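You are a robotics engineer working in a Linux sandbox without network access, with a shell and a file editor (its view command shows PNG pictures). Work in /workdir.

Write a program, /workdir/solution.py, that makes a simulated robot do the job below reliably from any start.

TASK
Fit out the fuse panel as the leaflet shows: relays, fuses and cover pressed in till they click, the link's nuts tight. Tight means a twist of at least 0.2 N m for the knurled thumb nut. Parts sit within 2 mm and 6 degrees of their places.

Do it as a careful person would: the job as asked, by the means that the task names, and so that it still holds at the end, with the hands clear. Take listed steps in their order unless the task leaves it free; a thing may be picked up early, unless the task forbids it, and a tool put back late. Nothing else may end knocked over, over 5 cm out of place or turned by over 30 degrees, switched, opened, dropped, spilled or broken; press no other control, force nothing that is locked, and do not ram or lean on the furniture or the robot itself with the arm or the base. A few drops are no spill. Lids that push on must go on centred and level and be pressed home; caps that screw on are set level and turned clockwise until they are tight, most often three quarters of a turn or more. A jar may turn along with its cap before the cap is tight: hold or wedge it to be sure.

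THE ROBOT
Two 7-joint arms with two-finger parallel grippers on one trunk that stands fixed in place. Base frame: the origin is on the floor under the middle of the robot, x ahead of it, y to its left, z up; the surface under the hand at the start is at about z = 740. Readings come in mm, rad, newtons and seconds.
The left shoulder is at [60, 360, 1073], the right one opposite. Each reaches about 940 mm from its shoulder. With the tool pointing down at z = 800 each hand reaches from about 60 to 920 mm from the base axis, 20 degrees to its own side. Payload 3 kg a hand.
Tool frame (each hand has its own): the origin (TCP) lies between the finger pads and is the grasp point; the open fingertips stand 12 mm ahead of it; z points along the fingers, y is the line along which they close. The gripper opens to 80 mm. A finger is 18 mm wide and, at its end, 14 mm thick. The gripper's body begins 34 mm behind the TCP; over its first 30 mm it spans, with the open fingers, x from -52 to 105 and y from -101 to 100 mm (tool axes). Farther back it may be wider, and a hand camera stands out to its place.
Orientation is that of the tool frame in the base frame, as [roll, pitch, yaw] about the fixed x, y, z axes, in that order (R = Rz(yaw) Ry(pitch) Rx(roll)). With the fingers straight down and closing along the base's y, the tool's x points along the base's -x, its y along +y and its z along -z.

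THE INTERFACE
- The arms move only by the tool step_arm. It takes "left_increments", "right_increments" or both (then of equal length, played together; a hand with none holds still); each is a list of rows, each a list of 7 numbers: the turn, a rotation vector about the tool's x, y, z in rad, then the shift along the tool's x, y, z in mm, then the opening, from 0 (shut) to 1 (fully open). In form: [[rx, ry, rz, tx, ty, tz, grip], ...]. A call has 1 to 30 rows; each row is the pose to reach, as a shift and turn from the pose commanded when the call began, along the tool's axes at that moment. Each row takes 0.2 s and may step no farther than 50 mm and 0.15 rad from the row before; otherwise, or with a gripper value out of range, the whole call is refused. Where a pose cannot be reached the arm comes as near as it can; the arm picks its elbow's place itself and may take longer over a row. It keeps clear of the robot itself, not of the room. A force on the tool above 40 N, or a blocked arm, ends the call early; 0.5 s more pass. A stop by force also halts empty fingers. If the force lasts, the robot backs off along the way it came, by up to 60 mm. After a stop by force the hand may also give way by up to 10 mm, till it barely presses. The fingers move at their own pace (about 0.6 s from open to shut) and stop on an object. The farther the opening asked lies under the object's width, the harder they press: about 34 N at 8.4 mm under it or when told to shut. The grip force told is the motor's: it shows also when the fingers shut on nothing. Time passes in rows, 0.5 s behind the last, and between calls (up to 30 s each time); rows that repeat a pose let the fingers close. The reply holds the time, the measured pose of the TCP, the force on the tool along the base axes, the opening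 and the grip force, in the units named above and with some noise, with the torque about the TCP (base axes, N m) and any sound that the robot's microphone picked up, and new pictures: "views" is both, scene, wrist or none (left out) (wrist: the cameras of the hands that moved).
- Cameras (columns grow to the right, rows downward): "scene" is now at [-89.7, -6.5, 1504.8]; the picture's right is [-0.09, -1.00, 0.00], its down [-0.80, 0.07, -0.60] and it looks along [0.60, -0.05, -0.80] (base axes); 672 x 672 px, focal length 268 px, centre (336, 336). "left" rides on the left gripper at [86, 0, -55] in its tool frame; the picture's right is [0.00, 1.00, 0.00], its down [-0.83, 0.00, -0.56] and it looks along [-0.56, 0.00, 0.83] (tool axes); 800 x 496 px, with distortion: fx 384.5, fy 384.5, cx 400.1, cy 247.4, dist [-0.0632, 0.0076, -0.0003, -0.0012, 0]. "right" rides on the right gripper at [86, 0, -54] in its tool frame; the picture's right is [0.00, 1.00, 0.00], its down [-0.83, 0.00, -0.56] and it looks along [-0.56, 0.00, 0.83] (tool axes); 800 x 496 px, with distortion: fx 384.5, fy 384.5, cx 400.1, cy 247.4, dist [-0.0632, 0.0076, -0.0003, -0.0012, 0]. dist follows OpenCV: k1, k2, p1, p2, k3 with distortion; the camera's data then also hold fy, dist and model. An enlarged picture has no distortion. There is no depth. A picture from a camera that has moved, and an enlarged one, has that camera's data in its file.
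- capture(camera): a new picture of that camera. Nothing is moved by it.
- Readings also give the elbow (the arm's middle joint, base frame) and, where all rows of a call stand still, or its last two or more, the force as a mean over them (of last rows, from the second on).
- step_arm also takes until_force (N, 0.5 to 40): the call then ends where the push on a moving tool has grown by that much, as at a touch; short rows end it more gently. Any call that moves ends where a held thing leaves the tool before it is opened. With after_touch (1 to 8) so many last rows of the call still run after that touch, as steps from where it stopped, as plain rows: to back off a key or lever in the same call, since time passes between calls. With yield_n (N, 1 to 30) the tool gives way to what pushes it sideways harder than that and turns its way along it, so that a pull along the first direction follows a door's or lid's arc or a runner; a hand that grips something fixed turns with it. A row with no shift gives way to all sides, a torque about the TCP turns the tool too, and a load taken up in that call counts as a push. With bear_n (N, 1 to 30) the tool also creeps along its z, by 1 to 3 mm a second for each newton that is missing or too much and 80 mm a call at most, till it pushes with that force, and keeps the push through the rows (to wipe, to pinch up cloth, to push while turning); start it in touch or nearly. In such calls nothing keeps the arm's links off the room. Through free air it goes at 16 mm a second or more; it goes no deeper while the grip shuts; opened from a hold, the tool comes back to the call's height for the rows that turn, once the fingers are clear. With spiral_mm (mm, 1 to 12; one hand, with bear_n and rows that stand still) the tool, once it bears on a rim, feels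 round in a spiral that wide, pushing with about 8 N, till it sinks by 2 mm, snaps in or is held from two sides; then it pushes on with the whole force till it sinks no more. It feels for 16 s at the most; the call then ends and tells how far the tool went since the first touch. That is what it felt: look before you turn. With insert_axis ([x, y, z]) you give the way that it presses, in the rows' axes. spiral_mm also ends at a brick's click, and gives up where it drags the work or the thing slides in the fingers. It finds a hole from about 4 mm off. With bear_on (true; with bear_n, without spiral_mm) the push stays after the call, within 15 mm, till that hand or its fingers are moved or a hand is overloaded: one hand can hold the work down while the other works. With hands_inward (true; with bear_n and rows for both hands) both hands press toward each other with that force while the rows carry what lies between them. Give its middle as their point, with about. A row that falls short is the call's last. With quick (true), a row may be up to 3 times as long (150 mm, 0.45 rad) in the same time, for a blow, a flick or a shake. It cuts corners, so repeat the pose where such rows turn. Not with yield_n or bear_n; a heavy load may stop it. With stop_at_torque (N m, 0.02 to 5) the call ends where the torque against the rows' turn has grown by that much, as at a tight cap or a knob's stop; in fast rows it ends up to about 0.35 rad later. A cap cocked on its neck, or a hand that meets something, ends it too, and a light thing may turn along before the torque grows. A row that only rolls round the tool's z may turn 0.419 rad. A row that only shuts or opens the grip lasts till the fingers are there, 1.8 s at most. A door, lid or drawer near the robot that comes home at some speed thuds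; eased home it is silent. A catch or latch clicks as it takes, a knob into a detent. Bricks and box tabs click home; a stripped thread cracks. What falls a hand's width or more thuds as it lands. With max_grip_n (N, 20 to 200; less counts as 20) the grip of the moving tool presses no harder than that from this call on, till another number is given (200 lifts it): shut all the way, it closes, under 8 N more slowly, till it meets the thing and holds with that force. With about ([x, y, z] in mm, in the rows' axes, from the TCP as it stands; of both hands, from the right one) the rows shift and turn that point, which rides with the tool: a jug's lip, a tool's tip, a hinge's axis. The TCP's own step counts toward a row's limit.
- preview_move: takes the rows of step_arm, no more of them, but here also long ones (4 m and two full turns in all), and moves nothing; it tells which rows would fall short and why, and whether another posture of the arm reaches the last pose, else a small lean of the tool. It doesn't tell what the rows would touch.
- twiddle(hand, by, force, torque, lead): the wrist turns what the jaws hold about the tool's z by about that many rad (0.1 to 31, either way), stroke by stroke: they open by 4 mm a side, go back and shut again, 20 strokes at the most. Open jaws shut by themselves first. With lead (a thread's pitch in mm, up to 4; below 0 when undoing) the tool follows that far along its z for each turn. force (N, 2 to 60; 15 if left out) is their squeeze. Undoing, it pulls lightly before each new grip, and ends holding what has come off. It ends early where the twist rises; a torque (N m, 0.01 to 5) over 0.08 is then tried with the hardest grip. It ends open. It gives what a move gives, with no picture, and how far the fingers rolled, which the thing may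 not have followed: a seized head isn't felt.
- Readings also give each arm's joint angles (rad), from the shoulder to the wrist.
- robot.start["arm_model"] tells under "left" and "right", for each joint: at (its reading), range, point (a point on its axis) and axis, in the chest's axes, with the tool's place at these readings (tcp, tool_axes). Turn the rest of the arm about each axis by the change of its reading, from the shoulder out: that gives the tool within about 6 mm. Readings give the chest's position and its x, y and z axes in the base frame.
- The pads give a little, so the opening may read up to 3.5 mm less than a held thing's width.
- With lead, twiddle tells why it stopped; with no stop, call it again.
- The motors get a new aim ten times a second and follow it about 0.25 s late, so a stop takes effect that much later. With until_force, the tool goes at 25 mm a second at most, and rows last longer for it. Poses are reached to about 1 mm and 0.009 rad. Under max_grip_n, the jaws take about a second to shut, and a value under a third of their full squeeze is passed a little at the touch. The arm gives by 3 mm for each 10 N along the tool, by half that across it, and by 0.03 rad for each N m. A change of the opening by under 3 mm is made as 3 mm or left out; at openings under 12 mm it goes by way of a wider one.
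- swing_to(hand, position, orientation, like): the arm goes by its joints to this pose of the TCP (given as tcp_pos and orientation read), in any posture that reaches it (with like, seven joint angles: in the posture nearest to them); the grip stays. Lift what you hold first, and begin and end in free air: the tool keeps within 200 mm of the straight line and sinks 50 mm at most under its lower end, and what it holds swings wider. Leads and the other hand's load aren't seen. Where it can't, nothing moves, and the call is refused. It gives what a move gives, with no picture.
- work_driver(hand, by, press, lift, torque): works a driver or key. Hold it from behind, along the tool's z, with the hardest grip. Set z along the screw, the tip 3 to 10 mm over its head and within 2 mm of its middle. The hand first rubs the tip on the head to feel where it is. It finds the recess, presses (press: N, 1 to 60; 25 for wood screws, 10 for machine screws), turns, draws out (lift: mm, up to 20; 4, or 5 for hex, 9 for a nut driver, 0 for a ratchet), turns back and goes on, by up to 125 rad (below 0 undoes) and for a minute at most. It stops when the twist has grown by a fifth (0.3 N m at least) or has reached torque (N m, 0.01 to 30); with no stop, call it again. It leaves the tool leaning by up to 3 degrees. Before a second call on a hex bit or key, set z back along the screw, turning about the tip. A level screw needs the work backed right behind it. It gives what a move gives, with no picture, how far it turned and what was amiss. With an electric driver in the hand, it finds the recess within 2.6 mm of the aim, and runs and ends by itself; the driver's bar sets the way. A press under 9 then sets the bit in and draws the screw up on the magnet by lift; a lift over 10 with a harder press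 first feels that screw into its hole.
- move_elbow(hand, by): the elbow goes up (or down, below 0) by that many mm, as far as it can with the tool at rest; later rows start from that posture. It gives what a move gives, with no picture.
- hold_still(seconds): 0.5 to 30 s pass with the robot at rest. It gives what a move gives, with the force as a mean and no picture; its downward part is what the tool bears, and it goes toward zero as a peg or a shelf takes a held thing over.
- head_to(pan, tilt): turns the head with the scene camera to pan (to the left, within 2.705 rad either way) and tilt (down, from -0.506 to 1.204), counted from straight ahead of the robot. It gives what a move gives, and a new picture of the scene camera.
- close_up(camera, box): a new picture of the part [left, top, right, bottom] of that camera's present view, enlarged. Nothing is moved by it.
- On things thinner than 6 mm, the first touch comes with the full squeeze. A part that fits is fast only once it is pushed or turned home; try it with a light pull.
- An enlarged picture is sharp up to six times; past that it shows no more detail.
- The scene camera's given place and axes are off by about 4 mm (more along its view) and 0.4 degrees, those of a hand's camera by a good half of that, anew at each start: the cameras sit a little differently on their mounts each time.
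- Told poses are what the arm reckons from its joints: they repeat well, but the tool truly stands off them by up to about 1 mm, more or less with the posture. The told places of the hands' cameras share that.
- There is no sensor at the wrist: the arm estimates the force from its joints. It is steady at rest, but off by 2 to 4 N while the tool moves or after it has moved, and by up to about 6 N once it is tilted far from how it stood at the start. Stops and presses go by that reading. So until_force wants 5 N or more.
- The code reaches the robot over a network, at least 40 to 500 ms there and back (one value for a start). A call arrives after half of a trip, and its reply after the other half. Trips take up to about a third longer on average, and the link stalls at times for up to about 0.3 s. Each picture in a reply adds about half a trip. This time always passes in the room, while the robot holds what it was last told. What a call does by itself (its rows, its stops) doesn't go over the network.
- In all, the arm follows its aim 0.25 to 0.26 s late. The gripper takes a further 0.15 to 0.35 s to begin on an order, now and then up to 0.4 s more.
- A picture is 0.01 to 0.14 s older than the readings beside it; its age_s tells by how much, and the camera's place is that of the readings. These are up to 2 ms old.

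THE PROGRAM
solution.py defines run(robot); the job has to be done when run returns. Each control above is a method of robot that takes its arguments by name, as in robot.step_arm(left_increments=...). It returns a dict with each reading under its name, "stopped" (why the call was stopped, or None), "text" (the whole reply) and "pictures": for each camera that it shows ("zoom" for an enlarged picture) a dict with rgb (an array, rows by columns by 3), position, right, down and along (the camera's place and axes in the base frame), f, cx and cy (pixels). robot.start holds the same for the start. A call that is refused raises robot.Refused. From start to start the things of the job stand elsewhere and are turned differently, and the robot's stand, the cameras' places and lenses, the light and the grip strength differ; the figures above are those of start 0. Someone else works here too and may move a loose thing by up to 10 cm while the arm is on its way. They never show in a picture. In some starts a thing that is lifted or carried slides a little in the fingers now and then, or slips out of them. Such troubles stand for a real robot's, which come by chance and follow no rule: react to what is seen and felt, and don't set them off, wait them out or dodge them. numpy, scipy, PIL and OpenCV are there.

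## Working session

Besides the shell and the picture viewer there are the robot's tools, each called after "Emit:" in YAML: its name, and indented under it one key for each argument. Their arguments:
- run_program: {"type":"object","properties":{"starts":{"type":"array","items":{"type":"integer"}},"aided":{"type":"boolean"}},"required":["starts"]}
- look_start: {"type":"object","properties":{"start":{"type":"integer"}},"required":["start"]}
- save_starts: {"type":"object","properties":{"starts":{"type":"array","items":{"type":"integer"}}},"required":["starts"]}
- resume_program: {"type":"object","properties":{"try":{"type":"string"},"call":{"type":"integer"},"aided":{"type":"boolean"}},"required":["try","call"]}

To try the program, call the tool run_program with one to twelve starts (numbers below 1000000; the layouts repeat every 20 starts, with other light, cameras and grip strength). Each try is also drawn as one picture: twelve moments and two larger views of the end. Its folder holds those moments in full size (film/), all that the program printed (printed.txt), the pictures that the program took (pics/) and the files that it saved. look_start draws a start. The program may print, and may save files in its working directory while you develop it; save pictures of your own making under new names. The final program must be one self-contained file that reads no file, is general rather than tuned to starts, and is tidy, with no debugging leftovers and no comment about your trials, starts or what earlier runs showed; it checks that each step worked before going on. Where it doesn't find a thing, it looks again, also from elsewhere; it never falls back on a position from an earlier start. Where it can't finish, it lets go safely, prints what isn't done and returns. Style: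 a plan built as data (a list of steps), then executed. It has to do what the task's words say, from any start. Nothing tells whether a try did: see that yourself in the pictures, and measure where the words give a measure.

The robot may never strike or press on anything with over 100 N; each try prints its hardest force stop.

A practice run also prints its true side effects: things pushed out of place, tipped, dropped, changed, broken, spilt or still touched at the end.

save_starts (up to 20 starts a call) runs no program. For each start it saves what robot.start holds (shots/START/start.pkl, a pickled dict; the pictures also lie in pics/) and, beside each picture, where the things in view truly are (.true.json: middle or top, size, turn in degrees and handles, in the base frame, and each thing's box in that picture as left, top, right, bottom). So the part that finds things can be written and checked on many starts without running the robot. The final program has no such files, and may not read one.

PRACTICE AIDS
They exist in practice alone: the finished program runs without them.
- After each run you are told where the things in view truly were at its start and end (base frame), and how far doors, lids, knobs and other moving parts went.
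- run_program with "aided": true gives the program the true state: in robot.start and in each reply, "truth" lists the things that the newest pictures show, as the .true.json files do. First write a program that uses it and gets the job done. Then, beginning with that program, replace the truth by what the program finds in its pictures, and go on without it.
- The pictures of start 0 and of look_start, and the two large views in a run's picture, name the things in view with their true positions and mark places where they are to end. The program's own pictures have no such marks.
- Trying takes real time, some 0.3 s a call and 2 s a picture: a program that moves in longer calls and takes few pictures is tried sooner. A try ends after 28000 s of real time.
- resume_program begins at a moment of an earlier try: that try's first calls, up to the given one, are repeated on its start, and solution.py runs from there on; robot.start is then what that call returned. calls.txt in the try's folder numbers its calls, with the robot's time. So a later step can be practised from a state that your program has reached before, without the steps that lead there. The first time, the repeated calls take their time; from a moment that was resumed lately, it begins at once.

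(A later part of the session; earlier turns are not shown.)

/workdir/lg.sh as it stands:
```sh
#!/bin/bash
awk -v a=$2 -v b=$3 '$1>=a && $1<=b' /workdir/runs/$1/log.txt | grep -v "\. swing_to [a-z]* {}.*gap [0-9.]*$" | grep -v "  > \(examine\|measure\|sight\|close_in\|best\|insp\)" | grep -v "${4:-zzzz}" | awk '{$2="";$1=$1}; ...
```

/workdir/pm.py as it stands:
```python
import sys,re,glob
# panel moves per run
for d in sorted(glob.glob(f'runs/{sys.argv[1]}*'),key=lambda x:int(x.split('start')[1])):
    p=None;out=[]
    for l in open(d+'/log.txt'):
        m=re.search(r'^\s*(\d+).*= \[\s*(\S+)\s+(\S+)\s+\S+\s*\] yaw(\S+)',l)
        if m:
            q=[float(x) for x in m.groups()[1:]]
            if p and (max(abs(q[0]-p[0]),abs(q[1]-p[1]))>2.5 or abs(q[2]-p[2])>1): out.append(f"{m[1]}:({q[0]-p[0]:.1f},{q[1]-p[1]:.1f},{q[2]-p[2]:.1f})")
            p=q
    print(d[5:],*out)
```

```bash
cd /workdir && cat src/h_grasp.py src/j_fit.py src/f_kinds.py
```

```text
# ---------------------------------------------------------------- choosing grips

# Every choice is the one of least cost. A cost of BARRED or more rules a choice out.
Grasp = namedtuple('Grasp', 'cost arm part handle genes tool opening joints')
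RELEASE = 3.5  # how far each finger opens to let go
TAKING = 5.0  # how far each finger of the hand that takes a part over keeps from it
STEEPEST = 1.15  # how far the hand may lean at a pick
HANDOVER_COST, DETOUR_COST, LONG_DETOUR_COST = 1.5, 4.0, 7.0


def penalty(value, good, least, weight=1.0):
    """Nothing for a good value, more and more toward the least that will do, and BARRED under that."""
    short = (good - value) / (good - least)
    return weight * np.maximum(short, 0) ** 2 + BARRED * (short > 1)


def tilt_of(tools):
    return np.arccos(np.clip(-tools[..., 2, 2], -1, 1))


def lowered(boxes):
    """Touching something from above does little harm, so the fingers may come closer that way."""
    return boxes.at(shift(z=-1.5))


class Errand:
    """What it costs to bring a part to its seat from any grip on it."""

    def __init__(self, cell, kind, seat):
        self.cell, self.kind, self.seat = cell, kind, seat
        self.seats = cell.panel @ seat @ kind.twins
        self.things = lowered(cell.obstacles().near(self.seats[0, :3, 3], 300))
        self.finals = {arm: self.final_grips(arm) for arm in cell.arms}

    def fitting(self, arm, handle, grips):
        """The cost of fitting the part with each grip, for each of the seat's twins."""
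        cost = np.full((len(grips), len(self.seats)), 2.0 * BARRED)
        tilt = tilt_of(grips)
        grip_cost = (penalty(-tilt, 0, -max(self.kind.tilts) - 0.25, 3) + penalty(handle.contact(grips), 140, 10, 3)
                     + handle.cost)
        if handle.round:
            grip_cost += penalty(-np.abs(inverse(grips)[:, 0, 3]), 0, -6, 8)
        possible = np.nonzero((grip_cost < BARRED) & bool(handle.overlaps))[0]
        if len(possible):
            tools = (self.seats[None] @ grips[possible, None]).reshape(-1, 4, 4)
            gap = hand_boxes(handle.width, RELEASE).gaps(self.things, tools, far=5).min(1)
            reach = np.minimum(*(arm.chain.spare_reach(raised(tools, z)) for z in (0, 50)))
            cost[possible] = grip_cost[possible, None] + (penalty(gap, 4, 1) + penalty(reach, 30, 0, 1.5)).reshape(
                len(possible), -1)
        return cost

    def best_seat(self, arm, handle, grip):
        """The cost of fitting the part with this grip, the twin to use, and the arm's posture there."""
        joints, cost = arm.postures(self.seats @ grip)
        cost += self.fitting(arm, handle, grip[None])[0]
        return cost.min(), cost.argmin(), joints[cost.argmin()]

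    def final_grips(self, arm):
        """The grips from above: (cost of fitting the part, handle, grip), the cheapest first."""
        found = []
        for handle in self.kind.handles:
            if handle.overlaps:
                grips = handle.from_above(self.kind.tilts)
                if handle.round:
                    grips = self.kind.twins[:, None] @ grips[:1]
                grips = grips.reshape(-1, 4, 4)
                cost = self.fitting(arm, handle, grips)
                within = cost < BARRED
                if within.any():
                    cost[within] += arm.postures((self.seats[None] @ grips[:, None])[within])[1]
                found += [(value, handle, grip) for value, grip in zip(cost.min(1), grips)]
        return sorted(found, key=lambda final: final[0])

    def handover(self, handle, grips, final, backs=(0,), least_gap=1.5):
        """The cost of taking the part with a final grip from a hand that holds it with these grips."""
        _, theirs, grip = final
        taker = hand_boxes(theirs.width, TAKING).at(grip)
        giver = hand_boxes(handle.width, RELEASE)
        pairs = [(back, 0) for back in backs] + [(0, back) for back in backs[1:]]
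        gap = np.min([giver.gaps(taker.at(grip @ shift(z=-b) @ inverse(grip)), backed(grips, a), far=5).min(1)
                      for a, b in pairs], axis=0)
        angle = np.arccos(np.clip(grips[:, :3, 2] @ grip[:3, 2], -1, 1))
        return HANDOVER_COST + penalty(gap, 5, least_gap, 1.5) + penalty(angle, 1.4, 0.95) + 0.3 * ramp(angle, 2.3, PI)

    def takeovers(self, arm):
        """The final grips worth offering to this arm, each with what remains to be paid after it."""
        able = [final for final in self.finals[arm] if final[0] < BARRED]
        if able or not np.array_equal(self.kind.rests[0], Z):
            return able[:24]
        return [(DETOUR_COST, handle, grip) for _, handle, grip in self.finals[arm] if tilt_of(grip) < 0.3][:12]

    def standing(self, handle, grips):
        """The cost of standing the part upright on the bench with these grips, and taking it anew."""
        foot = self.kind.shape.solid.corners()[:, 2].min()
        above = apply(grips, hand_boxes(handle.width, RELEASE).corners())[..., 2].min(1) - foot
        return DETOUR_COST + penalty(above, 8, 1) + tilt_of(grips) + BARRED * (self.kind.rests[0][2] < 1)

    def onward(self, arm, handle, grips):
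        """The cost of the rest of the way, once the part is held with these grips."""
        cost = np.minimum(self.fitting(arm, handle, grips).min(1), self.standing(handle, grips).clip(0, LONG_DETOUR_COST))
        for final in self.takeovers(arm.other):
            open_to = (cost > final[0] + HANDOVER_COST) & (grips[:, :3, 2] @ final[2][:3, 2] < 0.6)
            if open_to.any():
                cost[open_to] = np.minimum(cost[open_to], final[0] + self.handover(handle, grips[open_to], final))
        return cost


class GraspSearch:
    """Breeds ways to pick a part up by one of its handles.

    A way's genes are: the tilt about the closing line, the shifts along the tool's x and z, the turn
    about a round handle, which side the camera is on, two small turns and a shift away from the
    square grip, and the room between each finger and the part.
    """
    SPREAD = np.array([0.25, 2.5, 2.5, 0.3, 0, 0.07, 0.07, 0.8, 1.0])

    def __init__(self, errand, arm, part, handle):
        self.errand, self.arm, self.part, self.handle = errand, arm, part, handle
        near = errand.cell.obstacles(but=part).near(part.pose[:3, 3], 330)
        self.things = lowered(near + handle.avoid.at(part.pose))
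        self.own = part.solid()

    def first_genes(self, count):
        size = max(self.handle.face)
        genes = DICE.uniform([-PI, -size - 4, -size - 12, -PI, 0, 0, 0, 0, 2],
                             [PI, size + 4, size + 2, PI, 2, 0, 0, 0, 7], (count, 9))
        genes[:, 3] *= self.handle.round
        genes[:, 4] = genes[:, 4] // 1
        genes[:, 5:7] = DICE.normal(0, 0.15, (count, 2)) * (DICE.random((count, 1)) < 0.4)
        return genes

    def offspring(self, parents, count, scale):
        genes = parents[DICE.integers(len(parents), size=count)]
        genes = genes + DICE.normal(size=genes.shape) * self.SPREAD * scale * (DICE.random(genes.shape) < 0.5)
        genes[:, 5:8] *= DICE.random((count, 3)) > 0.15
        genes[:, 3] *= self.handle.round
        genes[:, 8] = genes[:, 8].clip(1.5, 8)
        return np.r_[parents, genes]

    def poses(self, genes):
        """The square grips in the part's frame, and the poses that the tool really takes."""
        tilt, x, z, spin, flip, lean, twist, y, _ = genes.T
        grips = turns(spin, Z) @ self.handle.frame @ turns(tilt, Y) @ shift(x, 0, z) @ turns(flip * PI, Z)
        return grips, self.part.pose @ grips @ shift(0, y, 6) @ turns(lean, X) @ turns(twist, Z) @ shift(z=-6)

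    def room(self, tools, openings):
        """How far the hand keeps from other things on its way in, and the open fingers from the part."""
        pads = [tools @ way @ shift(y=y / 2) for way in (np.eye(4), HALF_TURN) for y in (openings, self.handle.width)]
        one = finger()
        gaps = [one.gaps(self.things, p, far=5) for p in pads]
        gaps += [one[:1].gaps(self.things, backed(p, 15), far=5) for p in pads[::2]]
        gaps += [HAND_BODY.gaps(self.things + self.own, backed(tools, by), far=8) - 3 for by in (0, STANDOFF)]
        return np.hstack(gaps).min(1), np.hstack([one.gaps(self.own, p, far=5) for p in pads[::2]]).min(1)

    def rank(self, genes, keep):
        """The best of these genes with their costs and postures; the dearer tests are run on the better ones only."""
        arm, handle = self.arm, self.handle
        genes = genes[tilt_of(self.poses(genes)[1]) < STEEPEST]
        grips, tools = self.poses(genes)
        hold = penalty(handle.contact(inverse(self.part.pose) @ tools), 130, 28, 2.5)
        cost = (handle.cost + hold + penalty(-tilt_of(tools), 0, -STEEPEST, 1.5)
                + penalty(arm.chain.spare_reach(tools), 30, 0, 1.5)
                + penalty(-length(genes[:, 5:7]), 0, -0.45, 8) + penalty(-np.abs(genes[:, 7]), 0, -4, 3))
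        for tool in self.part.mishaps:
            cost += 3 * ramp(length(rotation_vector(inverse(tool) @ tools)), 0.5, 0.1)
        chosen = np.nonzero(cost < BARRED)[0][:1500]
        if len(chosen):
            others, own = self.room(tools[chosen], handle.width + 2 * genes[chosen, 8])
            cost[chosen] += penalty(others, 4.5, 1.2, 3) + penalty(own, 4.5, 1.2, 2)
            chosen = chosen[cost[chosen] < BARRED]
            # A small hold leaves room for the other hand, so that alone does not sieve a way out.
            chosen = chosen[np.argsort((cost - hold)[chosen] * (chosen >= keep))[:9 * keep]]
        if len(chosen):
            cost[chosen] += self.errand.onward(arm, handle, grips[chosen])
            chosen = chosen[np.argsort(cost[chosen])[:2 * keep]]
            joints, strain = arm.postures(tools[chosen])
            cost[chosen] += strain
            best = np.argsort(cost[chosen])[:keep]
            return [Grasp(cost[k], arm, self.part, handle, genes[k], tools[k], handle.width + 2 * genes[k, 8], q)
                    for k, q in zip(chosen[best], joints[best])]
        return []

    def breed(self, grasps, scales):
        for scale in scales:
            if grasps:
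                grasps = self.rank(self.offspring(np.array([grasp.genes for grasp in grasps]), 250, scale), 20)
        return grasps


def best_grasp(errand, parts):
    """The cheapest way to pick up one of these parts, or None."""
    lines = []
    for handle, part, arm in itertools.product(errand.kind.handles, parts, errand.cell.arms):
        least = handle.cost + (handle.cost if handle.overlaps else HANDOVER_COST)
        if not any(grasps and grasps[0].cost < least + 0.3 for _, grasps in lines):
            search = GraspSearch(errand, arm, part, handle)
            lines.append((search, search.breed(search.rank(search.first_genes(12000), 30), [1.2])))
    for count, scales in ((5, (1.0, 0.7)), (2, (0.6, 0.4, 0.25))):
        lines = sorted((line for line in lines if line[1]), key=lambda line: line[1][0].cost)[:count]
        lines = [(search, search.breed(grasps, scales)) for search, grasps in lines]
    return min((grasps[0] for _, grasps in lines if grasps[0].cost < BARRED), key=lambda grasp: grasp.cost, default=None)


# ---------------------------------------------------------------- fitting the parts

HOME = 2.4  # a part that stands no higher than this over its seat is home


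def measure_panel(arm, centre):
    """Measure where the panel is, by a picture of its surroundings of a point."""
    cell = arm.cell
    pictures = [arm.camera.picture_of(centre, 70)]
    screens = cell.parts_in_view()
    if arm.load:
        screens += arm.load.kind.shape.opaque.at(arm.load_pose())
    fits = []
    for offsets in ((0, 4), (8,), (12,)):
        guesses = [cell.panel @ shift(off * np.cos(a), off * np.sin(a))
                   for off in offsets for a in np.linspace(0, 2 * PI, max(off, 1), endpoint=False)]
        fits += fit(PANEL, guesses, pictures, screens, windows=COARSE + (0.35,), freedom=SLIGHTLY, slop=0.01)
        seen = max(fits, key=lambda one: one.evidence)
        if seen.support > 0.6:
            break
    if seen.support < 0.3:
        cell.moved.add(PANEL)
        raise Setback('the panel is not where it was')
    cell.set_panel(shift(*centre) @ levelled(inverse(shift(*centre)) @ seen.pose))


def line_up(errand, arm):
    """Bring the load to just above its seat; returns the seat's pose."""
    cell, kind, part = errand.cell, errand.kind, arm.load
    _, twin, joints = errand.best_seat(arm, arm.handle, arm.grip)
    seat = errand.seat @ kind.twins[twin]
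    arm.other.park()
    arm.travel(raised(cell.panel @ seat, kind.hover + 18) @ arm.grip, joints)
    for _ in range(4):
        handle = arm.handle
        examine_load(arm)
        if arm.handle is not handle or errand.fitting(arm, handle, arm.grip[None])[0, twin] >= BARRED:
            raise Setback(f'the {part} has slid in the fingers')
        measure_panel(arm, (cell.panel @ seat)[:3, 3])
        target = raised(cell.panel @ seat, kind.hover) @ arm.grip
        distance, angle = apart(arm.tool, target)
        if distance < 2.5 and angle < 0.05:
            break
        arm.glide(target, until_force=TOUCH)
    return cell.panel @ seat


def insert(errand, arm, fasten):
    """Lower the load into its seat, feeling for the opening if need be, and fasten it.

    Returns whether it was heard or felt to be fast, and how far over home it was felt to stand.
    """
    kind, part, seat = errand.kind, arm.load, line_up(errand, arm)

    def height():
        return (arm.load_pose() - seat)[2, 3]

    errand.cell.clicked = False
    arm.glide(raised(seat, kind.hover - 3) @ arm.grip, until_force=TOUCH)
    arm.glide(raised(seat, -2) @ arm.grip, step=4, until_force=TOUCH)
    for radius in (0, 1.0, 1.8):
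        if radius:
            arm.bear(max(3, 0.6 * kind.push))
            arm.wiggle(max(3, 0.6 * kind.push), radius)
        arm.bear(kind.push)
        if errand.cell.clicked or height() < kind.entered:
            fast = fasten(arm, seat)
            if fast or arm.load is None or height() < HOME:
                return fast, height()
    arm.bear(1)
    arm.glide(raised(seat, kind.hover + 18) @ arm.grip)
    raise Setback(f'the {part} does not go in')


def press(arm, seat):
    """Push down, harder and harder, until there is a click; True if there is."""
    for force in (23, 30, 35):
        if not arm.cell.clicked:
            arm.bear(force)
    arm.bear(1)
    return arm.cell.clicked


def settle(arm, seat):
    """For a part that only has to lie in its place."""
    arm.bear(4)
    arm.bear(1)
    return True


def tighten(arm, seat):
    """Run a nut down until it is tight; True if it is. From a grip that is off its axis, only start it."""
    if arm.load and (tilt_of(arm.grip) > 0.06 or length(np.cross(arm.grip[:3, 3], arm.grip[:3, 2])) > 1.4):
        nut = shift(*arm.load_pose()[:3, 3])
        start = np.array([as_six(inverse(arm.tool) @ nut @ turn(-0.12 * k * Z) @ inverse(nut) @ arm.tool) for k in range(1, 9)])
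        arm.rub(start, 3)
        arm.bear(1)
        arm.load = None
        return False
    if arm.load:
        arm.load = None
        arm.twiddle(2.5, 0.3)
        # Higher up, the opened fingers pass over the link's handle.
        arm.glide(raised(arm.tool, (seat - arm.tool)[2, 3] + 13))
    return any(arm.twiddle(13, torque) for torque in (0.3, 0.3, 0.3, 0.3, 0.26, 0.23))


def return_to(cell, part, height):
    """Come back to a part that stands in its seat: open fingers round a nut, else shut ones on top.

    Returns the arm, and the pose that its tool would have with the part home.
    """
    kind, place = part.kind, raised(part.pose, height)
    if kind is NUT_KIND:
        handle = kind.handles[0]
        opening, tools, costs = handle.width + 10, place @ kind.twins @ handle.from_above([0])[0], 0
    else:
        opening, (tools, costs) = SHUT, fingertips_on(place @ shift(z=kind.body[2]), LEANS)
    arm, tool = handiest(cell, part, opening, np.array([tools, raised(tools, 40)]), costs)
    arm.other.park()
    arm.set_fingers(opening)
    arm.travel(raised(tool, 40))
    before = cell.panel
    measure_panel(arm, place[:3, 3])
    tool = cell.panel @ inverse(before) @ tool
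    cell.clicked = False
    arm.glide(raised(tool, 15), until_force=TOUCH)
    arm.glide(raised(tool, -3 * (opening == SHUT)), until_force=TOUCH)
    return arm, raised(tool, -height)


def height_over_seat(arm, part):
    """By pictures: how far a fitted part stands over its seat; None if it is not in it."""
    cell, shape = arm.cell, part.kind.shape
    measure_panel(arm, part.pose[:3, 3])
    pictures = [arm.camera.picture_of_part(shape, raised(part.pose, 4), 12)]
    for slop in (0.2, 0.5):
        seen = fit(shape, [raised(part.pose, z) for z in (0, 2.5, 5, 7.5, 10)], pictures, cell.screens(but=part), part.tint,
                   COARSE[3:], (0.05, 0.05, 6, 0.01, 0.01, 0.01), slop=slop)[0]
        if seen.support > 0.35:
            return (seen.pose - part.pose)[2, 3]
        if len(pictures) == 1:
            pictures = look_round(arm, [part.pose[:3, 3]], shape.size + 45, 180, 2)
            refresh(cell, pictures, part.pose[:3, 3], 20)
    return None


# ---------------------------------------------------------------- the kinds of part

class Handle:
    """Two opposite faces by which a part can be held. In its frame y is the closing line and z points down."""

    def __init__(self, axis, width, face, centre=(0, 0, 0), cost=0.0, overlaps=(), avoid=Boxes(), grit=1.0):
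        down = Y if axis is Z else -Z
        self.frame = pose(np.c_[np.cross(axis, down), axis, down], centre)
        self.width, self.face, self.cost, self.overlaps, self.avoid = width, face, cost, overlaps, avoid
        self.round = face[0] == 0
        xs, zs = ((np.arange(n) + 0.5 - n / 2) * 2 * half / n for half in face for n in [int(min(half, 7 + half / 3)) + 1])
        self.sides = [np.float32(apply(self.frame, list(itertools.product(xs, [y], zs))))
                      for y in ((0,) if self.round else (width / 2, -width / 2))]
        self.weight = grit * max(2 * face[0], 1) * 2 * face[1] / len(self.sides[0])

    def contact(self, grips):
        """How many mm2 of the faces lie well on the pads, for tool poses in the part's frame."""
        areas, back = [], inverse(grips).astype(np.float32)
        for side in self.sides:
            x, z = (back[..., k, :3] @ side.T + back[..., k, 3:] for k in (0, 2))
            areas.append((ramp(np.abs(x), 9, 7) * ramp(z, FINGERTIP, FINGERTIP - 2) * ramp(z, -5, -3)).sum(-1))
        return self.weight * np.min(areas, axis=0)

    def squared(self, grip):
        """The nearest grip that lies flat on both faces."""
        closing = grip[:3, 1]
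        axis = unit(closing * (1, 1, 0)) if self.round else self.frame[:3, 1] * np.sign(closing @ self.frame[:3, 1])
        position = grip[:3, 3] - axis * (axis @ (grip[:3, 3] - self.frame[:3, 3]))
        return shift(*position) @ turn_onto(closing, axis) @ pose(grip[:3, :3])

    def holds(self, grip, gap):
        distance, angle = apart(grip, self.squared(grip))
        return distance < 2 and angle < 0.12 and abs(gap + 1 - self.width) < 2.5

    def from_above(self, tilts):
        """Grips on the top of the part."""
        return np.array([self.frame @ shift(z=-self.face[1]) @ turn(tilt * Y) @ shift(z=overlap - FINGERTIP) @ way
                         for tilt in tilts for overlap in self.overlaps for way in (np.eye(4), HALF_TURN)])


class Kind:
    """One kind of part: how it looks and lies, how it is held, and how it goes into its seat."""

    def __init__(self, name, shape, body, attitudes, lookalikes, handles, rests, twins, tilts, hover, push, entered,
                 side, clicks):
        self.name, self.shape = name, shape
        self.side = side  # 1 if it is kept left of the panel, -1 if right
        self.body = np.array(body)  # half the size of the coloured body
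        self.attitudes, self.lookalikes = attitudes, lookalikes  # where recognition starts, and what it may confuse
        self.handles = handles
        self.rests = rests  # which of its directions may point up when it is put down; the first is the best
        self.twins = turns(np.arange(twins) * 2 * PI / twins, Z)  # turns that leave it as it is
        self.tilts = tilts  # how the hand may lean while fitting it
        self.hover = hover  # height over its seat at which it is just clear of the panel
        self.push, self.entered = push, entered  # once in its opening, this force takes it under this height
        self.clicks = clicks


TIPPED = [(0.5, 1, 0), (-0.5, 1, 0), (0, 1, 0.5), (0, 1, -0.5)]
LEANS = (0, 0.25, -0.25, 0.5, -0.5)
FUSE_KIND = Kind(
    'fuse', FUSE, (14.55, 4.45, 10.8), attitudes([X, Y, Z, (0, 1, 1.3), (1.3, 1, 0)] + TIPPED, 8, PI), CUBE_TURNS,
    handles=[Handle(X, 29.1, (4.45, 10.8), overlaps=(7.5, 10, 12.5), grit=1.3), Handle(Y, 8.9, (14.55, 10.8), cost=0.3),
             Handle(Z, 34.3, (7, 0.4), (0, 0, -6.35), cost=1.5, grit=5.5)],
    rests=(Y, -Y), twins=2, tilts=LEANS, hover=24, push=16, entered=8, side=1, clicks=True)
RELAY_KIND = Kind(
    'relay', RELAY, (12, 14, 13.5), attitudes([X, Y, Z, (1, 1, 1)] + TIPPED, 8, PI), CUBE_TURNS,
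    handles=[Handle(Y, 28, (12, 13.5), overlaps=(8, 12, 16)), Handle(X, 24, (14, 13.5), overlaps=(8, 12, 16)),
             Handle(Z, 38, (7, 7), (0, 0, -5.5), cost=1.2, grit=0.4)],
    rests=(Z, X, -X, Y, -Y), twins=2, tilts=LEANS, hover=21, push=16, entered=7.5, side=1, clicks=True)
NUT_KIND = Kind(
    'thumb nut', NUT, (9, 9, 5),
    attitudes([Z, -Z], 4) + attitudes([X, (1, 0, 0.6), (1, 0, -0.6), (1, 0, 2), (1, 0, -2)], 12), [turn(PI * X)],
    handles=[Handle(X, 25.6, (0, 5), overlaps=(8,), grit=14),
             Handle(X, 14, (0, 6), (0, 0, -11), cost=0.2, avoid=NUT.solid[:6], grit=12),
             Handle(Z, 22, (5, 5), (0, 0, -6), cost=1.0)],
    rests=(Z, -Z), twins=12, tilts=(0,), hover=14, push=3, entered=9.5, side=-1, clicks=False)
LINK_KIND = Kind(
    'battery link', LINK, (6.9, 9.4, 5), attitudes([Z, -Z, Y, (0.25, 0, 1), (-0.25, 0, 1)], 18, PI),
    [turn(k * PI / 2 * X) for k in range(4)],
    handles=[Handle(Y, 18.9, (6.9, 6.5), (0, 0, -1.5), overlaps=(7, 10)),
             Handle(X, 13.8, (9.4, 5), cost=0.6, overlaps=(7.5,), avoid=LINK.solid[:1]),
             Handle(Y, 18, (38, 1.5), (0, 0, -6.5), cost=1.5, grit=1.5)],
    rests=(Z,), twins=2, tilts=LEANS, hover=17, push=4, entered=4, side=-1, clicks=False)
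COVER_KIND = Kind(
    'cover', COVER, (22.2, 75, 14.6), [], shift(y=np.arange(-60, 61, 4)),
    handles=[Handle(X, 44.4, (14, 14.6), overlaps=(10, 16)), Handle(X, 44.4, (60, 14.6), cost=2.0),
             Handle(Z, 29.2, (20, 60), cost=2.0)],
    rests=(Z, X, -X), twins=1, tilts=LEANS, hover=31, push=22, entered=5, side=-1, clicks=True)


class Part:
    """A part: where it lies (None in a hand or when that is not known), and its seat in the panel once fitted."""

    def __init__(self, kind, colour):
        self.kind, self.colour = kind, colour
        self.tint = colour if colour in COLOURS else None
        self.pose = self.seat = self.last_seen = None
        self.mishaps = []  # tool poses from which it was not picked up
        self.sought = False
        self.drags = 0

    def __str__(self):
        return f'{self.colour} {self.kind.name}'

    def solid(self):
        return self.kind.shape.solid.at(self.pose)

    def lose(self, where):
        self.pose, self.seat, self.last_seen, self.mishaps, self.sought = None, None, where, [], False
```

```bash
cd /workdir && cat dev_tail.py && cat mk.sh && ls runs/022_start2 | grep -v "png\|jpg\|pkl" | head -20 && cat src/d_chain.py
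```

```text
# ================================================================ DEV
import time, pickle, os, traceback, functools, resource, cProfile, sys as _s
np.set_printoptions(precision=1, suppress=True, linewidth=200)
cv2.setNumThreads(1)
LOG = open('log.txt', 'w', buffering=1)
T0 = time.time(); STATE = dict(depth=0, calls=0, truth={}, cell=None, pic=0)
_print = print
def say(*a): _print(f"{STATE['calls']:4d} {STATE.get('clock',0):5.0f}" + ' ' * (1 + 2 * STATE['depth']), *a, file=LOG)
class Limit(Exception): pass
def print(*a): STATE['prints'] = STATE.get('prints', 0) + 1; say('!!', *a); _print(f"[{STATE['calls']}]", *a)
OFF = {'fuse': 6.35, 'relay': 5.5, 'thumb nut': 6, 'battery link': 1.5, 'cover': 0}
def terr(part, p):
    T = [x for x in STATE['truth'].values() if part.kind.name in x['name'] and 'board' not in x['name'] and 'panel' not in x['name'] and (part.kind not in (FUSE_KIND, RELAY_KIND) or part.colour in x['name'])]
    if not T or p is None: return ''
    c = apply(p, (0, 0, -OFF[part.kind.name])); x = min(T, key=lambda x: length(c - x['centre']))
    return f"terr{c - x['centre']}"
class Spy:
    def __init__(s, r): s.r = r; s.start = r.start; s.Refused = r.Refused
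    def __getattr__(s, k):
        f = getattr(s.r, k)
        def g(**kw):
            STATE['calls'] += 1
            if time.time() - T0 > LIMIT or STATE.get('prints', 0) > MAXSET: raise Limit()
            try: o = f(**kw)
            except s.r.Refused as e: say('REFUSED', k, e); raise
            if 'clock' in o: STATE['clock'] = o['clock']
            if k == 'close_up': STATE['pic'] += 1
            if o.get('truth'): STATE['truth'] = {(t['name'], i): t for i, t in enumerate(o['truth'])}
            extra = [l for l in o['text'].split('\n') if l and not l.startswith(('stops so far', 'left_', 'right_', 'chest', 'head pan', 'clock', 'left joints', 'right joints'))] if k != 'close_up' else []
            h = kw.get('hand') or ('left' if 'left_increments' in kw else 'right')
            if k == 'swing_to' and np.abs(np.array(o[h + '_joint angles']) - kw['like']).max() > 0.08: extra.append(f"POSTURE {o[h + '_joint angles']} like {np.round(kw['like'], 2).tolist()}")
            opts = {a: b for a, b in kw.items() if a in ('bear_n', 'until_force')}
            if k != 'close_up' and (extra or VERBOSE): say('.', k, h, opts, np.array(o[h + '_tcp_pos']), 'F', np.array(o[h + '_ft_force']), 'gap', o[h + '_finger_gap'], *[e.replace('the force on the tool changed by as much as was asked','TOUCH').split('; the commanded pose now')[0][:200] for e in extra])
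            return o
        return g
def traced(name, after=None, before=None):
    f = globals()[name]
    def g(*a, **k):
        say('>', name, *[str(x) if isinstance(x, (Part, Job)) else x.name for x in a if isinstance(x, (Part, Job, Arm))], before(*a) if before else '')
        STATE['depth'] += 1
        try:
            r = f(*a, **k)
            if after: say('=', after(r, *a))
            return r
        finally:
            STATE['depth'] -= 1
            if name in KEEP and 'args' in STATE: draw(name); del STATE['args']
    globals()[name] = g
_fit = fit
def fit(shape, guesses, pictures, screens=Boxes(), *a, **k):
    r = _fit(shape, guesses, pictures, screens, *a, **k); STATE['last'] = r[0]
    STATE['args'] = shape, pictures, screens
    return r
_likeliest = likeliest
def likeliest(*a): STATE['last'] = _likeliest(*a); return STATE['last']
GAMMA = (255 * (np.arange(256) / 255.) ** 0.7).astype('u1')
def draw(who):
    shape, pictures, screens = STATE['args']
    for k, p in enumerate(pictures[:2]):
        im = GAMMA[p.rgb[..., ::-1]].copy()
        for u in outline(shape, STATE['last'].pose[None], p, screens).pixels: cv2.circle(im, tuple((u * 16).round().astype(int)), 20, (255, 0, 255), -1, cv2.LINE_AA, 4)
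        cv2.imwrite(f"fit_{STATE['calls']:04d}_{who}{k or ''}.jpg", im[::-1, ::-1], [1, 75])
def sup(): l = STATE['last']; return f"sup{l.support:.2f}/{l.amount:.0f}"
def gdesc(g): return 'None' if g is None else f"{g.part} {g.arm.name} h{g.part.kind.handles.index(g.handle)} cost{g.cost:.1f} tilt{tilt_of(g.tool):.2f} genes{np.round(g.genes,2).tolist()} at{g.tool[:3,3]}"
def gripdesc(arm): g = inverse(arm.grip); return f"h{arm.load.kind.handles.index(arm.handle) if arm.handle else None} in tool{g[:3,3]} up{np.round(g[:3,2],2).tolist()} gap{arm.gap}"
traced('best_grasp', lambda r, *a: gdesc(r))
traced('inspect', lambda r, arm, part: f"{part.pose[:3,3]} {sup()} {terr(part, part.pose)}")
traced('sight', lambda r, arm, part, e, *a: f"{sup()} d{(STATE['last'].pose-e)[:3,3]} a{apart(STATE['last'].pose,e)[1]:.3f} {terr(part, r)}")
traced('close_in', lambda r, arm, part, h, t: f"miss{(arm.tool-t)[:3,3]} gap{arm.gap}")
traced('examine_load', lambda r, arm: f"{gripdesc(arm)} lag{length((arm.camera.tool_in(STATE['args'][1][0])-arm.tool)[:3,3]):.1f} {sup()} {terr(arm.load, arm.load_pose())}")
traced('measure_panel', lambda r, arm, c: f"{arm.cell.panel[:3,3]} yaw{np.degrees(heading(arm.cell.panel)):.2f} {sup()}")
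traced('height_over_seat', lambda r, arm, part: f"{r} {sup()}")
traced('hand_over', before=lambda e, g, f: f"cost{f[0]:.1f} h{g.load.kind.handles.index(f[1])} tilt{tilt_of(f[2]):.2f}")
traced('insert', lambda r, e, arm, f: f"fast {r[0]} felt {r[1]:.1f}")
traced('press', lambda r, arm, *a: f"click {r} F{arm.force} z{arm.load_pose()[2,3]-arm.cell.panel[2,3] if arm.load else 0:.1f}")
traced('look_for', lambda r, c, part, *a: f"{None if part.pose is None else (part.pose[:3,3], np.round(part.pose[2,:3],2).tolist())} {terr(part, part.pose)}")
traced('drag', lambda r, c, part: f"to {part.last_seen}")
traced('survey_zone', lambda r, c, *a: f"missing{[str(p) for p in c.lost()]}")
traced('survey', lambda r, c: f"panel{c.panel[:3,3]} missing{[str(p) for p in c.parts if p.pose is None]} cpu{time.process_time():.0f}")
for n in ('work_on', 'pick_up', 'put_down', 'tighten', 'return_to') + MORE: traced(n)
_glide = Arm.glide
def glide(self, target, *a, **k):
    r = _glide(self, target, *a, **k)
    if VERBOSE and r: say('  aimerr', (self.tool - target)[:3, 3], f'{apart(self.tool, target)[1]:.3f}')
    return r
Arm.glide = glide
_run = run
def run(robot):
    global make_plan
    mp = make_plan
    if ONLY:
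        def make_plan():
            plan = mp()
            for i, job in enumerate(j for s in plan for j in s.jobs): job.done = i not in ONLY
            return plan
    prof = cProfile.Profile()
    try: prof.runcall(_run, Spy(robot)) if PROFILE else _run(Spy(robot))
    except Limit: _print('LIMIT')
    except Exception: say(traceback.format_exc()); _print(traceback.format_exc()[-500:])
    finally:
        if PROFILE: prof.dump_stats('prof')
        _print(f"real{time.time()-T0:.0f} cpu{time.process_time():.0f} {resource.getrusage(0).ru_maxrss//1024}MB clock{STATE.get('clock',0):.0f} calls{STATE['calls']} pics{STATE['pic']}")
#!/bin/bash
# mk.sh final | mk.sh "python settings"
cd /workdir
if [ "$1" = final ]; then cat src/*.py > solution.py; else
{ cat src/*.py; echo; echo "VERBOSE=1;LIMIT=4500;MAXSET=14;PROFILE=0;ONLY=();MORE=();KEEP=('sight','examine_load','measure_panel','height_over_seat','inspect')"; echo "$1"; cat dev_tail.py; } > solution.py; fi
python3 -m py_compile solution.py && python3 -m pyflakes solution.py 2>/dev/null | head
calls.txt
film
log.txt
pics
printed.txt
solution.py
# ---------------------------------------------------------------- the arms' geometry

HAND_BODY = Boxes.spanning(
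    [(-20, 20), (-104, 103), (-112, -34)],
    [(-52, -28), (-32, 32), (-83, -45)],
    [(-45, 45), (-45, 45), (-170, -110)],
    [(15, 72), (-72, 72), (-152, -110)],
    [(30, 82), (-7, 7), (-98, -70)],
) + Boxes(shift(93, 0, -66) @ turn(-0.594 * Y), (13.5, 14, 13.5))
FINGERTIP = 12.0


@lru_cache
def finger(stroke=0.0):
    """A pad and its slanting shank, in a frame on the pad's face; wider by the stroke that they make."""
    shank = Boxes(shift(0, 14.5 + stroke / 2, -19) @ turn(0.46 * X), (10.5, 6.5 + stroke / 2, 16))
    return Boxes.spanning([(-8.8, 8.8), (0, 14.6 + stroke), (-5.5, FINGERTIP)]) + shank


def fingers(opening, stroke=0.0):
    one = finger(stroke).at(shift(y=opening / 2))
    return one + one.at(HALF_TURN)


@lru_cache
def hand_boxes(opening, stroke=0.0):
    return fingers(opening, stroke) + HAND_BODY


class Chain:
    """One arm's kinematics, and balls that enclose its links."""

    def __init__(self, model, chest):
        self.zero = np.array(model['at'])
        self.low, self.high = np.array(model['range']).T
        self.points = apply(chest, model['point'])
        self.axes = unit(np.array(model['axis']) @ chest[:3, :3].T)
        self.tool = chest @ pose(np.array(model['tool_axes']).T, model['tcp'])
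        shoulder, _, upper, elbow, wrist, _, flange = self.points
        a = self.axes * np.sign(self.axes[0, 2])
        back = -a[4] * np.sign(a[4] @ (wrist - elbow))
        up = -self.tool[:3, 2]
        balls = [(1, (shoulder + upper) / 2, 70), (2, upper, 62), (2, elbow + 55 * a[3], 62),
                 (3, elbow - 55 * a[3], 62), (3, wrist + 325 * back, 62), (4, wrist + 260 * back, 62),
                 (4, wrist + 200 * back + 20 * a[5], 62), (4, wrist + 140 * back + 70 * a[5], 42),
                 (4, wrist + 70 * back + 85 * a[5], 42), (4, wrist + 78 * a[5], 58), (4, wrist + 25 * a[5], 58),
                 (5, wrist - 5 * a[5], 54), (5, self.tool[:3, 3] + 240 * up, 54), (5, self.tool[:3, 3] + 190 * up, 54)]
        self.ball_link, self.ball_centre, self.ball_radius = map(np.array, zip(*balls))
        self.shoulder, self.wrist = shoulder, apply(inverse(self.tool), wrist)
        stretched = np.where(np.arange(7) == 3, 0.62, self.zero)
        self.span = length(apply(self.links(stretched)[0, 4], wrist) - shoulder)

    def spare_reach(self, tools):
        """By how much the arm is longer than these tool poses need."""
        shoulder = apply(inverse(tools), self.shoulder[None])[..., 0, :]
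        return self.span - np.hypot(length(shoulder[..., :2]) - length(self.wrist[:2]), shoulder[..., 2] - self.wrist[2])

    def links(self, q):
        """How each link has moved from the model's posture: (n, 7, 4, 4)."""
        q = np.atleast_2d(q)
        r = Rotation.from_rotvec(((q - self.zero)[..., None] * self.axes).reshape(-1, 3))
        r = r.as_matrix().reshape(len(q), 7, 3, 3)
        out = pose(r, self.points - (r @ self.points[..., None])[..., 0])
        for k in range(1, 7):
            out[:, k] = out[:, k - 1] @ out[:, k]
        return out

    def tools(self, q):
        return self.links(q)[:, 6] @ self.tool

    def balls(self, q):
        moved = self.links(q)[:, self.ball_link]
        return (moved[..., :3, :3] @ self.ball_centre[..., None])[..., 0] + moved[..., :3, 3]

    def slack(self, q):
        """How far a posture is from the joints' limits and from the stretched arm."""
        return np.minimum(np.minimum(q - self.low, self.high - q).min(-1), q[..., 3] - 0.5)

    def solve(self, targets, seeds, swivel=None, rounds=30):
        """Postures near the seeds that reach the targets, and which of them do.

        With swivel, the elbow leans that far to the left of the upright plane through the arm.
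        """
        q = np.array(seeds, float)
        for _ in range(rounds):
            links = self.links(q)
            tool = links[:, 6] @ self.tool
            axes = (links[..., :3, :3] @ self.axes[..., None])[..., 0]
            points = (links[..., :3, :3] @ self.points[..., None])[..., 0] + links[..., :3, 3]
            error = np.c_[(targets[:, :3, 3] - tool[:, :3, 3]) / 300, rotation_vector(targets @ inverse(tool))]
            rates = np.concatenate([np.cross(axes, tool[:, None, :3, 3] - points) / 300, axes], axis=2)
            miss = np.linalg.norm(error, axis=1)
            if miss.max() < 2e-4:
                break
            if swivel is not None:
                line = unit(points[:, 4] - points[:, 0])
                left = unit(np.cross(Z, line))
                normal = left * np.cos(swivel)[:, None] - np.cross(line, left) * np.sin(swivel)[:, None]
                upper = np.cross(axes[:, 3], normal)
                error = np.c_[error, 0.4 * (upper * line).sum(1)]
                about = (axes * line[:, None]).sum(2) * (np.arange(7) < 3)
                rates = np.concatenate([rates, 0.4 * about[..., None]], axis=2)
            damping = (1e-4 + 0.05 * miss ** 2)[:, None, None] * np.eye(error.shape[1])
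            step = (rates @ np.linalg.solve(np.swapaxes(rates, 1, 2) @ rates + damping, error[..., None]))[..., 0]
            q += step * np.minimum(1, 0.5 / (np.abs(step).max(1, keepdims=True) + 1e-9))
            q[:, 3] = np.maximum(q[:, 3], 0.5)
        middle = (self.low + self.high) / 2
        return (q - middle + PI) % (2 * PI) - PI + middle, miss < 3e-3

    def postures(self, targets, swivels=(0.0, 0.35, -0.35, 0.75, -0.75)):
        """For each target, one posture for each swivel: (targets, swivels, 7), and which are usable."""
        targets = np.repeat(np.reshape(targets, (-1, 4, 4)), len(swivels), axis=0)
        out = targets[:, :3, 3] - 200 * targets[:, :3, 2] - self.points[0]
        seeds = np.tile([0.0, 0.4, 0.0, 1.8, 0.0, 1.1, 0.0], (len(targets), 1))
        seeds[:, 0] = np.arctan2(out[:, 1], out[:, 0]) * np.sign(self.axes[0, 2])
        links = self.links(seeds)
        axis = links[:, 6, :3, :3] @ self.axes[6]
        have, want = (links[:, 6] @ self.tool)[:, :3, 1], targets[:, :3, 1]
        seeds[:, 6] = np.arctan2((np.cross(have, want) * axis).sum(1), (have * want).sum(1))
        q, reached = self.solve(targets, seeds, np.tile(swivels, len(targets) // len(swivels)))
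        usable = reached & (self.slack(q) > 0.1)
        return q.reshape(-1, len(swivels), 7), usable.reshape(-1, len(swivels))
```

```bash
cd /workdir && python3 ev.py 022 | cut -c1-900; python3 pm.py 022 | cut -c1-300
```

```text
022_start2 POS13 POS30 |blaR@45 p H |bluR@83 p H |greR@124 p H |greF@165 p H |yelF@204 p H |redF@242 p |yelF@270 p H STOP316 |oraF@320 p H |greF@360 p PUT p POS379 H |redB@416 p SLIP427 !428 LOOK !428 LOOK !428 LOOK !428 LOOK !428 |redB@428 LOOK !428 LOOK !428 LOOK !428 LOOK !428 LOOK !428 |redB@428 LOOK !428 LOOK !428 LOOK !428 LOOK !428 LOOK !428 |redB@428 LOOK !428 LOOK !428 LOOK !428 LOOK !428 LOOK !428 !428
022_start4 |blaR@43 p H |greR@89 p !99 p !105 LOOK p !120 p PUT p H |bluR@180 p POS187 PUT p POS204 H |greF@242 p H |yelF@282 p H |redF@322 p |yelF@351 p H |oraF@392 p |greF@419 p H |redB@458 p h0.0/.79 |blaT@485 p POS501 h-0.7/.73 |blaT@519 p !526 p H ref h-0.6/.71 |cleC@574 p |cleC@599 !600
022_start7 |blaR@43 p H ref ref |bluR@102 p |greR@129 p H |greF@169 p H |yelF@208 p |redF@235 p STOP259 |yelF@263 p H |oraF@304 p H h-0.1/.62 |greF@346 p H |redB@386 p h0.2/.76 |blaT@414 p h-0.6/.67 |blaT@445 p !452 p !456 LOOK p hNone/.19 !493 LOOK |blaT@499 p H PUT p h-0.6/.67 |cleC@562 p |cleC@587 !588
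022_start8 POS13 POS29 POS31 POS36 |blaR@45 p H |bluR@85 p H STOP123 |greR@127 p H POS143 |greF@165 p H |yelF@203 p H POS220 |redF@241 p |yelF@267 p H |oraF@305 p H |greF@345 p H POS361 |redB@383 p h0.4/.78 |blaT@410 p h-0.9/.69 |blaT@441 p h-0.8/.67 |cleC@472 p |cleC@500 !501
022_start9 |blaR@43 p POS49 POS50 h1.6/.58 RET |bluR@83 p |greR@112 p H |greF@153 p H |yelF@194 p |redF@222 p STOP246 |yelF@250 p H |oraF@289 p H |greF@329 p H |redB@368 p h0.3/.80 |blaT@396 p h-0.5/.62 |blaT@426 p H PUT p h-0.5/.68 |cleC@489 p |cleC@515 !516
022_start13 POS41 |blaR@45 p H |greR@86 p |bluR@115 p PUT p H h2.8/.80 RET |greF@188 p H |yelF@227 p H |redF@265 p |yelF@291 p H |oraF@332 p |greF@358 p H STOP393 |redB@397 p h-0.0/.71 |blaT@428 p h-1.2/.62 |blaT@463 p h-1.1/.69 |cleC@494 p |cleC@522 !523
022_start14 |blaR@44 p H |bluR@82 p H |greR@124 p H |greF@164 p H |yelF@205 p H |redF@244 p |yelF@271 p H |oraF@309 p H |greF@348 p H |redB@387 p h-0.0/.82 |blaT@414 p h-0.6/.73 |blaT@445 p h-0.8/.65 |cleC@475 p |cleC@500 !501
022_start17 POS13 POS30 |blaR@44 p PUT p |bluR@95 p H ref h2.3/.88 RET |greR@150 p H |greF@199 p H |yelF@238 p H |redF@280 p |greF@307 p H |yelF@346 p H |oraF@387 p H |redB@427 p h-0.0/.82 |blaT@454 p h-0.7/.70 |blaT@484 p h-0.3/.64 |cleC@516 p |cleC@541 !542
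022_start18 POS23 |blaR@44 p SLIP55 !56 LOOK p H |bluR@103 p H |greR@142 p H STOP178 |greF@182 p H |yelF@222 p H |redF@262 p |yelF@288 p H |oraF@326 p |greF@354 p H |redB@396 p h0.0/.80 |blaT@427 p h-0.7/.63 |blaT@460 p h-0.3/.72 |cleC@492 p |cleC@517 !518
022_start19 |blaR@43 p POS49 H ref |greR@84 p PUT p H |bluR@143 p ref |greF@173 p H |yelF@212 p H |redF@252 p STOP278 h1.3/.76 RET |yelF@293 p H |oraF@333 p |greF@360 p H |redB@404 p !411 p !415 LOOK p h-0.3/.77 |blaT@454 p h-0.8/.71 |blaT@484 p h-0.5/.74 |cleC@515 p PUT p |cleC@558 !559
022_start2
022_start4 75:(-0.2,2.7,-0.0) 78:(0.2,-3.1,0.1)
022_start7
022_start8 488:(-1.4,-5.5,-0.2) 491:(0.0,5.2,0.1)
022_start9
022_start13
022_start14
022_start17
022_start18 170:(1.7,-2.6,0.1)
022_start19 469:(-2.7,-1.3,-0.1)
```

```bash
cd /workdir && tail -14 runs/022_start2/calls.txt | cut -c1-330; cat t12.py | head -50; ls shots | head -30 | tr '\n' ' '
```

```text
415 720.2 s step_arm
416 721.3 s step_arm
417 723.7 s swing_to
418 723.9 s close_up
419 726.2 s swing_to
420 726.3 s close_up
421 728.3 s step_arm
422 732.0 s swing_to
423 732.1 s close_up
424 733.7 s step_arm
425 735.4 s step_arm
426 736.7 s step_arm
427 738.3 s step_arm
428 739.6 s hold_still
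exec(open('sv.py').read())
# k:i -> can it be dragged / returned to
for a in sys.argv[1:]:
    k,i=map(int,a.split(':'));c=full_world(k);part=c.parts[i]
    for p,s in zip(c.parts[:i],SEATS): p.seat=s
    c.set_panel(c.panel);t=time.process_time();p0=part.pose
    body=part.kind.body;up=np.argmax(np.abs(part.pose[2,:3]))
    top=shift(*apply(part.pose,np.eye(3)[up]*body*np.sign(part.pose[2,up])))
    square=turn(heading(part.pose@pose(np.roll(np.eye(3),up+1,axis=0)))*Z)
    tools,costs=fingertips_on(top@square,LEANS+(0.75,-0.75));out=[]
    for st in slides(c,part)[:3]:
        try:
            arm,tool=handiest(c,part,SHUT,np.r_[np.eye(4)[None],st][:,None]@tools,costs);r=f'{arm.name} t{tilt_of(tool):.2f}'
        except NoWay: r='noway'
        part.pose=st[-1]@p0;g=best_grasp(Errand(c,part.kind,SEATS[i]),[part])
        out.append(f"{(part.pose-p0)[:2,3].round(0)} {heading(st[-1]):.2f} {r} -> {g and round(g.cost,1)};");part.pose=p0
    part.seat=SEATS[i];c.set_panel(c.panel)
    tools,costs=fingertips_on(part.pose@shift(z=body[2]),LEANS)
    try: arm,tool=handiest(c,part,SHUT,np.array([tools,raised(tools,40)]),costs);out.append(f'ret {arm.name} t{tilt_of(tool):.2f}')
    except NoWay: out.append('ret noway')
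    print(a,*out,f'{time.process_time()-t:.0f}s');sys.stdout.flush()
0 1 10 11 12 13 14 15 16 17 18 19 2 3 4 5 6 7 8 9 
```

```bash
cd /workdir && ./lg.sh 022_start4 108 124 aimerr | cut -c1-220; echo ------; ./lg.sh 022_start4 519 530 aimerr | cut -c1-220
```

```text
114  = (array([792.2, 118.1, 751.2]), [-1.0, -0.01, -0.0]) terr[0. 0.9 -0.8]
114  = grey relay left h0 cost3.1 tilt0.44 genes[-1.14, 15.23, -2.6, -0.0, 0.0, -0.09, -0.04, 0.31, 6.62] at[796.5 106.1 759.9]
114  > pick_up
119  = [792.2 118.2 751.4] sup0.70/158 terr[0. 1. -0.6]
120  . left [775.4 147.2 851.9] F [-1. 1.9 0.3] gap 43.3
120  !! grey relay at (48, -12) on the panel: the left arm finds no clear way
120  = grey relay left h0 cost3.1 tilt0.27 genes[-1.32, 12.98, -11.44, -0.0, 1.0, 0.06, 0.01, -0.04, 7.04] at[795.7 109.3 765.8]
120  > pick_up
124  = [792. 118. 751.1] sup0.67/179 terr[-0.2 0.8 -0.8]
------
519  = -0.6963590001353168 sup0.73/53
519  > work_on black thumb nut at (-30, -88) on the panel
519  = black thumb nut left h0 cost2.7 tilt0.00 genes[-3.16, 4.75, -9.0, -2.09, 0.0, 0.01, -0.0, 0.0, 7.62] at[388.7 -244.1 753.3]
519  > pick_up
525  = [393.1 -246.6 743.5] sup0.59/109 terr[0.2 -0.5 -1.5]
526  . left [418.5 -231.8 842. ] F [-0.9 2.6 0. ] gap 41.5
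526  !! black thumb nut at (-30, -88) on the panel: the left arm finds no clear way
526  = black thumb nut left h1 cost2.8 tilt0.09 genes[-3.06, 6.36, -9.98, 3.43, 1.0, 0.0, 0.0, 0.0, 7.03] at[388.3 -244. 764.9]
526  > pick_up
530  = [393.4 -246.9 743.3] sup0.61/109 terr[0.4 -0.8 -1.7]
```

```bash
cd /workdir && cat sv.py | head -70
```

```text
# dev: load sources and survey data
import glob,cv2;cv2.setNumThreads(1)
exec(''.join(open(f).read() for f in sorted(glob.glob('/workdir/src/*.py'))))
exec(open('/workdir/dbg.py').read())
def survey(k):
    f=[x for x in sorted(glob.glob(f'/workdir/runs/01[56]_start{k}/survey.pkl'))][-1]
    d=pickle.load(open(f,'rb'))
    L={n:Lens() for n in('left','right','scene')}
    for n in('left','right'):
        d['fingers',n]['pictures']=[unplain(p,L[n]) for p in d['fingers',n]['pictures']]
    for key,n in(('scene0','scene'),('scene','scene'),('left','left'),('right','right'),('mid','right')):
        d[key]=[unplain(p,L[n]) for p in d[key]]
    d['lens']=L
    return d
import os
_s=survey
def survey(k):
    d=_s(k);f=f'/workdir/v/lens{k}.pkl'
    if not os.path.exists(f):
        pickle.dump({n:seat_error(d['fingers',n]['pictures'],d['fingers',n]['mount'],d['fingers',n]['gap'])[1] for n in('left','right')},open(f,'wb'))
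    for n,e in pickle.load(open(f,'rb')).items(): d['lens'][n].error=e
    return d
def true_of(d,name): return [t for t in d['truth'] if name in t['name']]
_s2=survey
def survey(k):
    d=_s2(k)
    d['lens']['left'].learn_cast(d['left']);d['lens']['right'].learn_cast(d['right']);d['lens']['scene'].learn_cast(d['scene'])
    return d
def all_parts():
    return [Part(RELAY_KIND,x) for x in('black','blue','grey')]+[Part(FUSE_KIND,x) for x in('green','yellow','red','yellow','orange','green')]+[Part(LINK_KIND,'red'),Part(NUT_KIND,'black'),Part(NUT_KIND,'black'),Part(COVER_KIND,'clear')]
def world(k):
    c=Cell.__new__(Cell);c.parts=all_parts();W=pickle.load(open(f'/workdir/v/world{k}.pkl','rb'))
    for n in('bench','panel','rack','board','leaflet'): setattr(c,n,W[n])
    for p,q in zip(c.parts,W['parts']): p.pose=q
    return c
class FakeRobot:
    class Refused(Exception): pass
    def __init__(s,k): s.start=pickle.load(open(f'/workdir/shots/{k}/start.pkl','rb'))
def full_world(k):
    w=world(k);c=Cell(FakeRobot(k),w.parts)
    for n in('bench','panel','rack','board','leaflet'): setattr(c,n,getattr(w,n))
    for a in c.arms:
        a.joints=a.postures([a.parking])[0][0];a.tool=a.parking
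    return c
SEATS=[shift(x,y,33.5) for x,y in RELAY_PLACES]+[shift(x,y,32.2) for x,y in FUSE_PLACES]+[shift(0,-88,29)]+[shift(x,y,41) for x,y in STUD_PLACES]+[shift(-28,36,33.5)]
```

View /workdir/runs/022_start2/film/11.png

```text
The path /workdir/runs/022_start2/film/11.png does not exist. Please provide a valid path.
```

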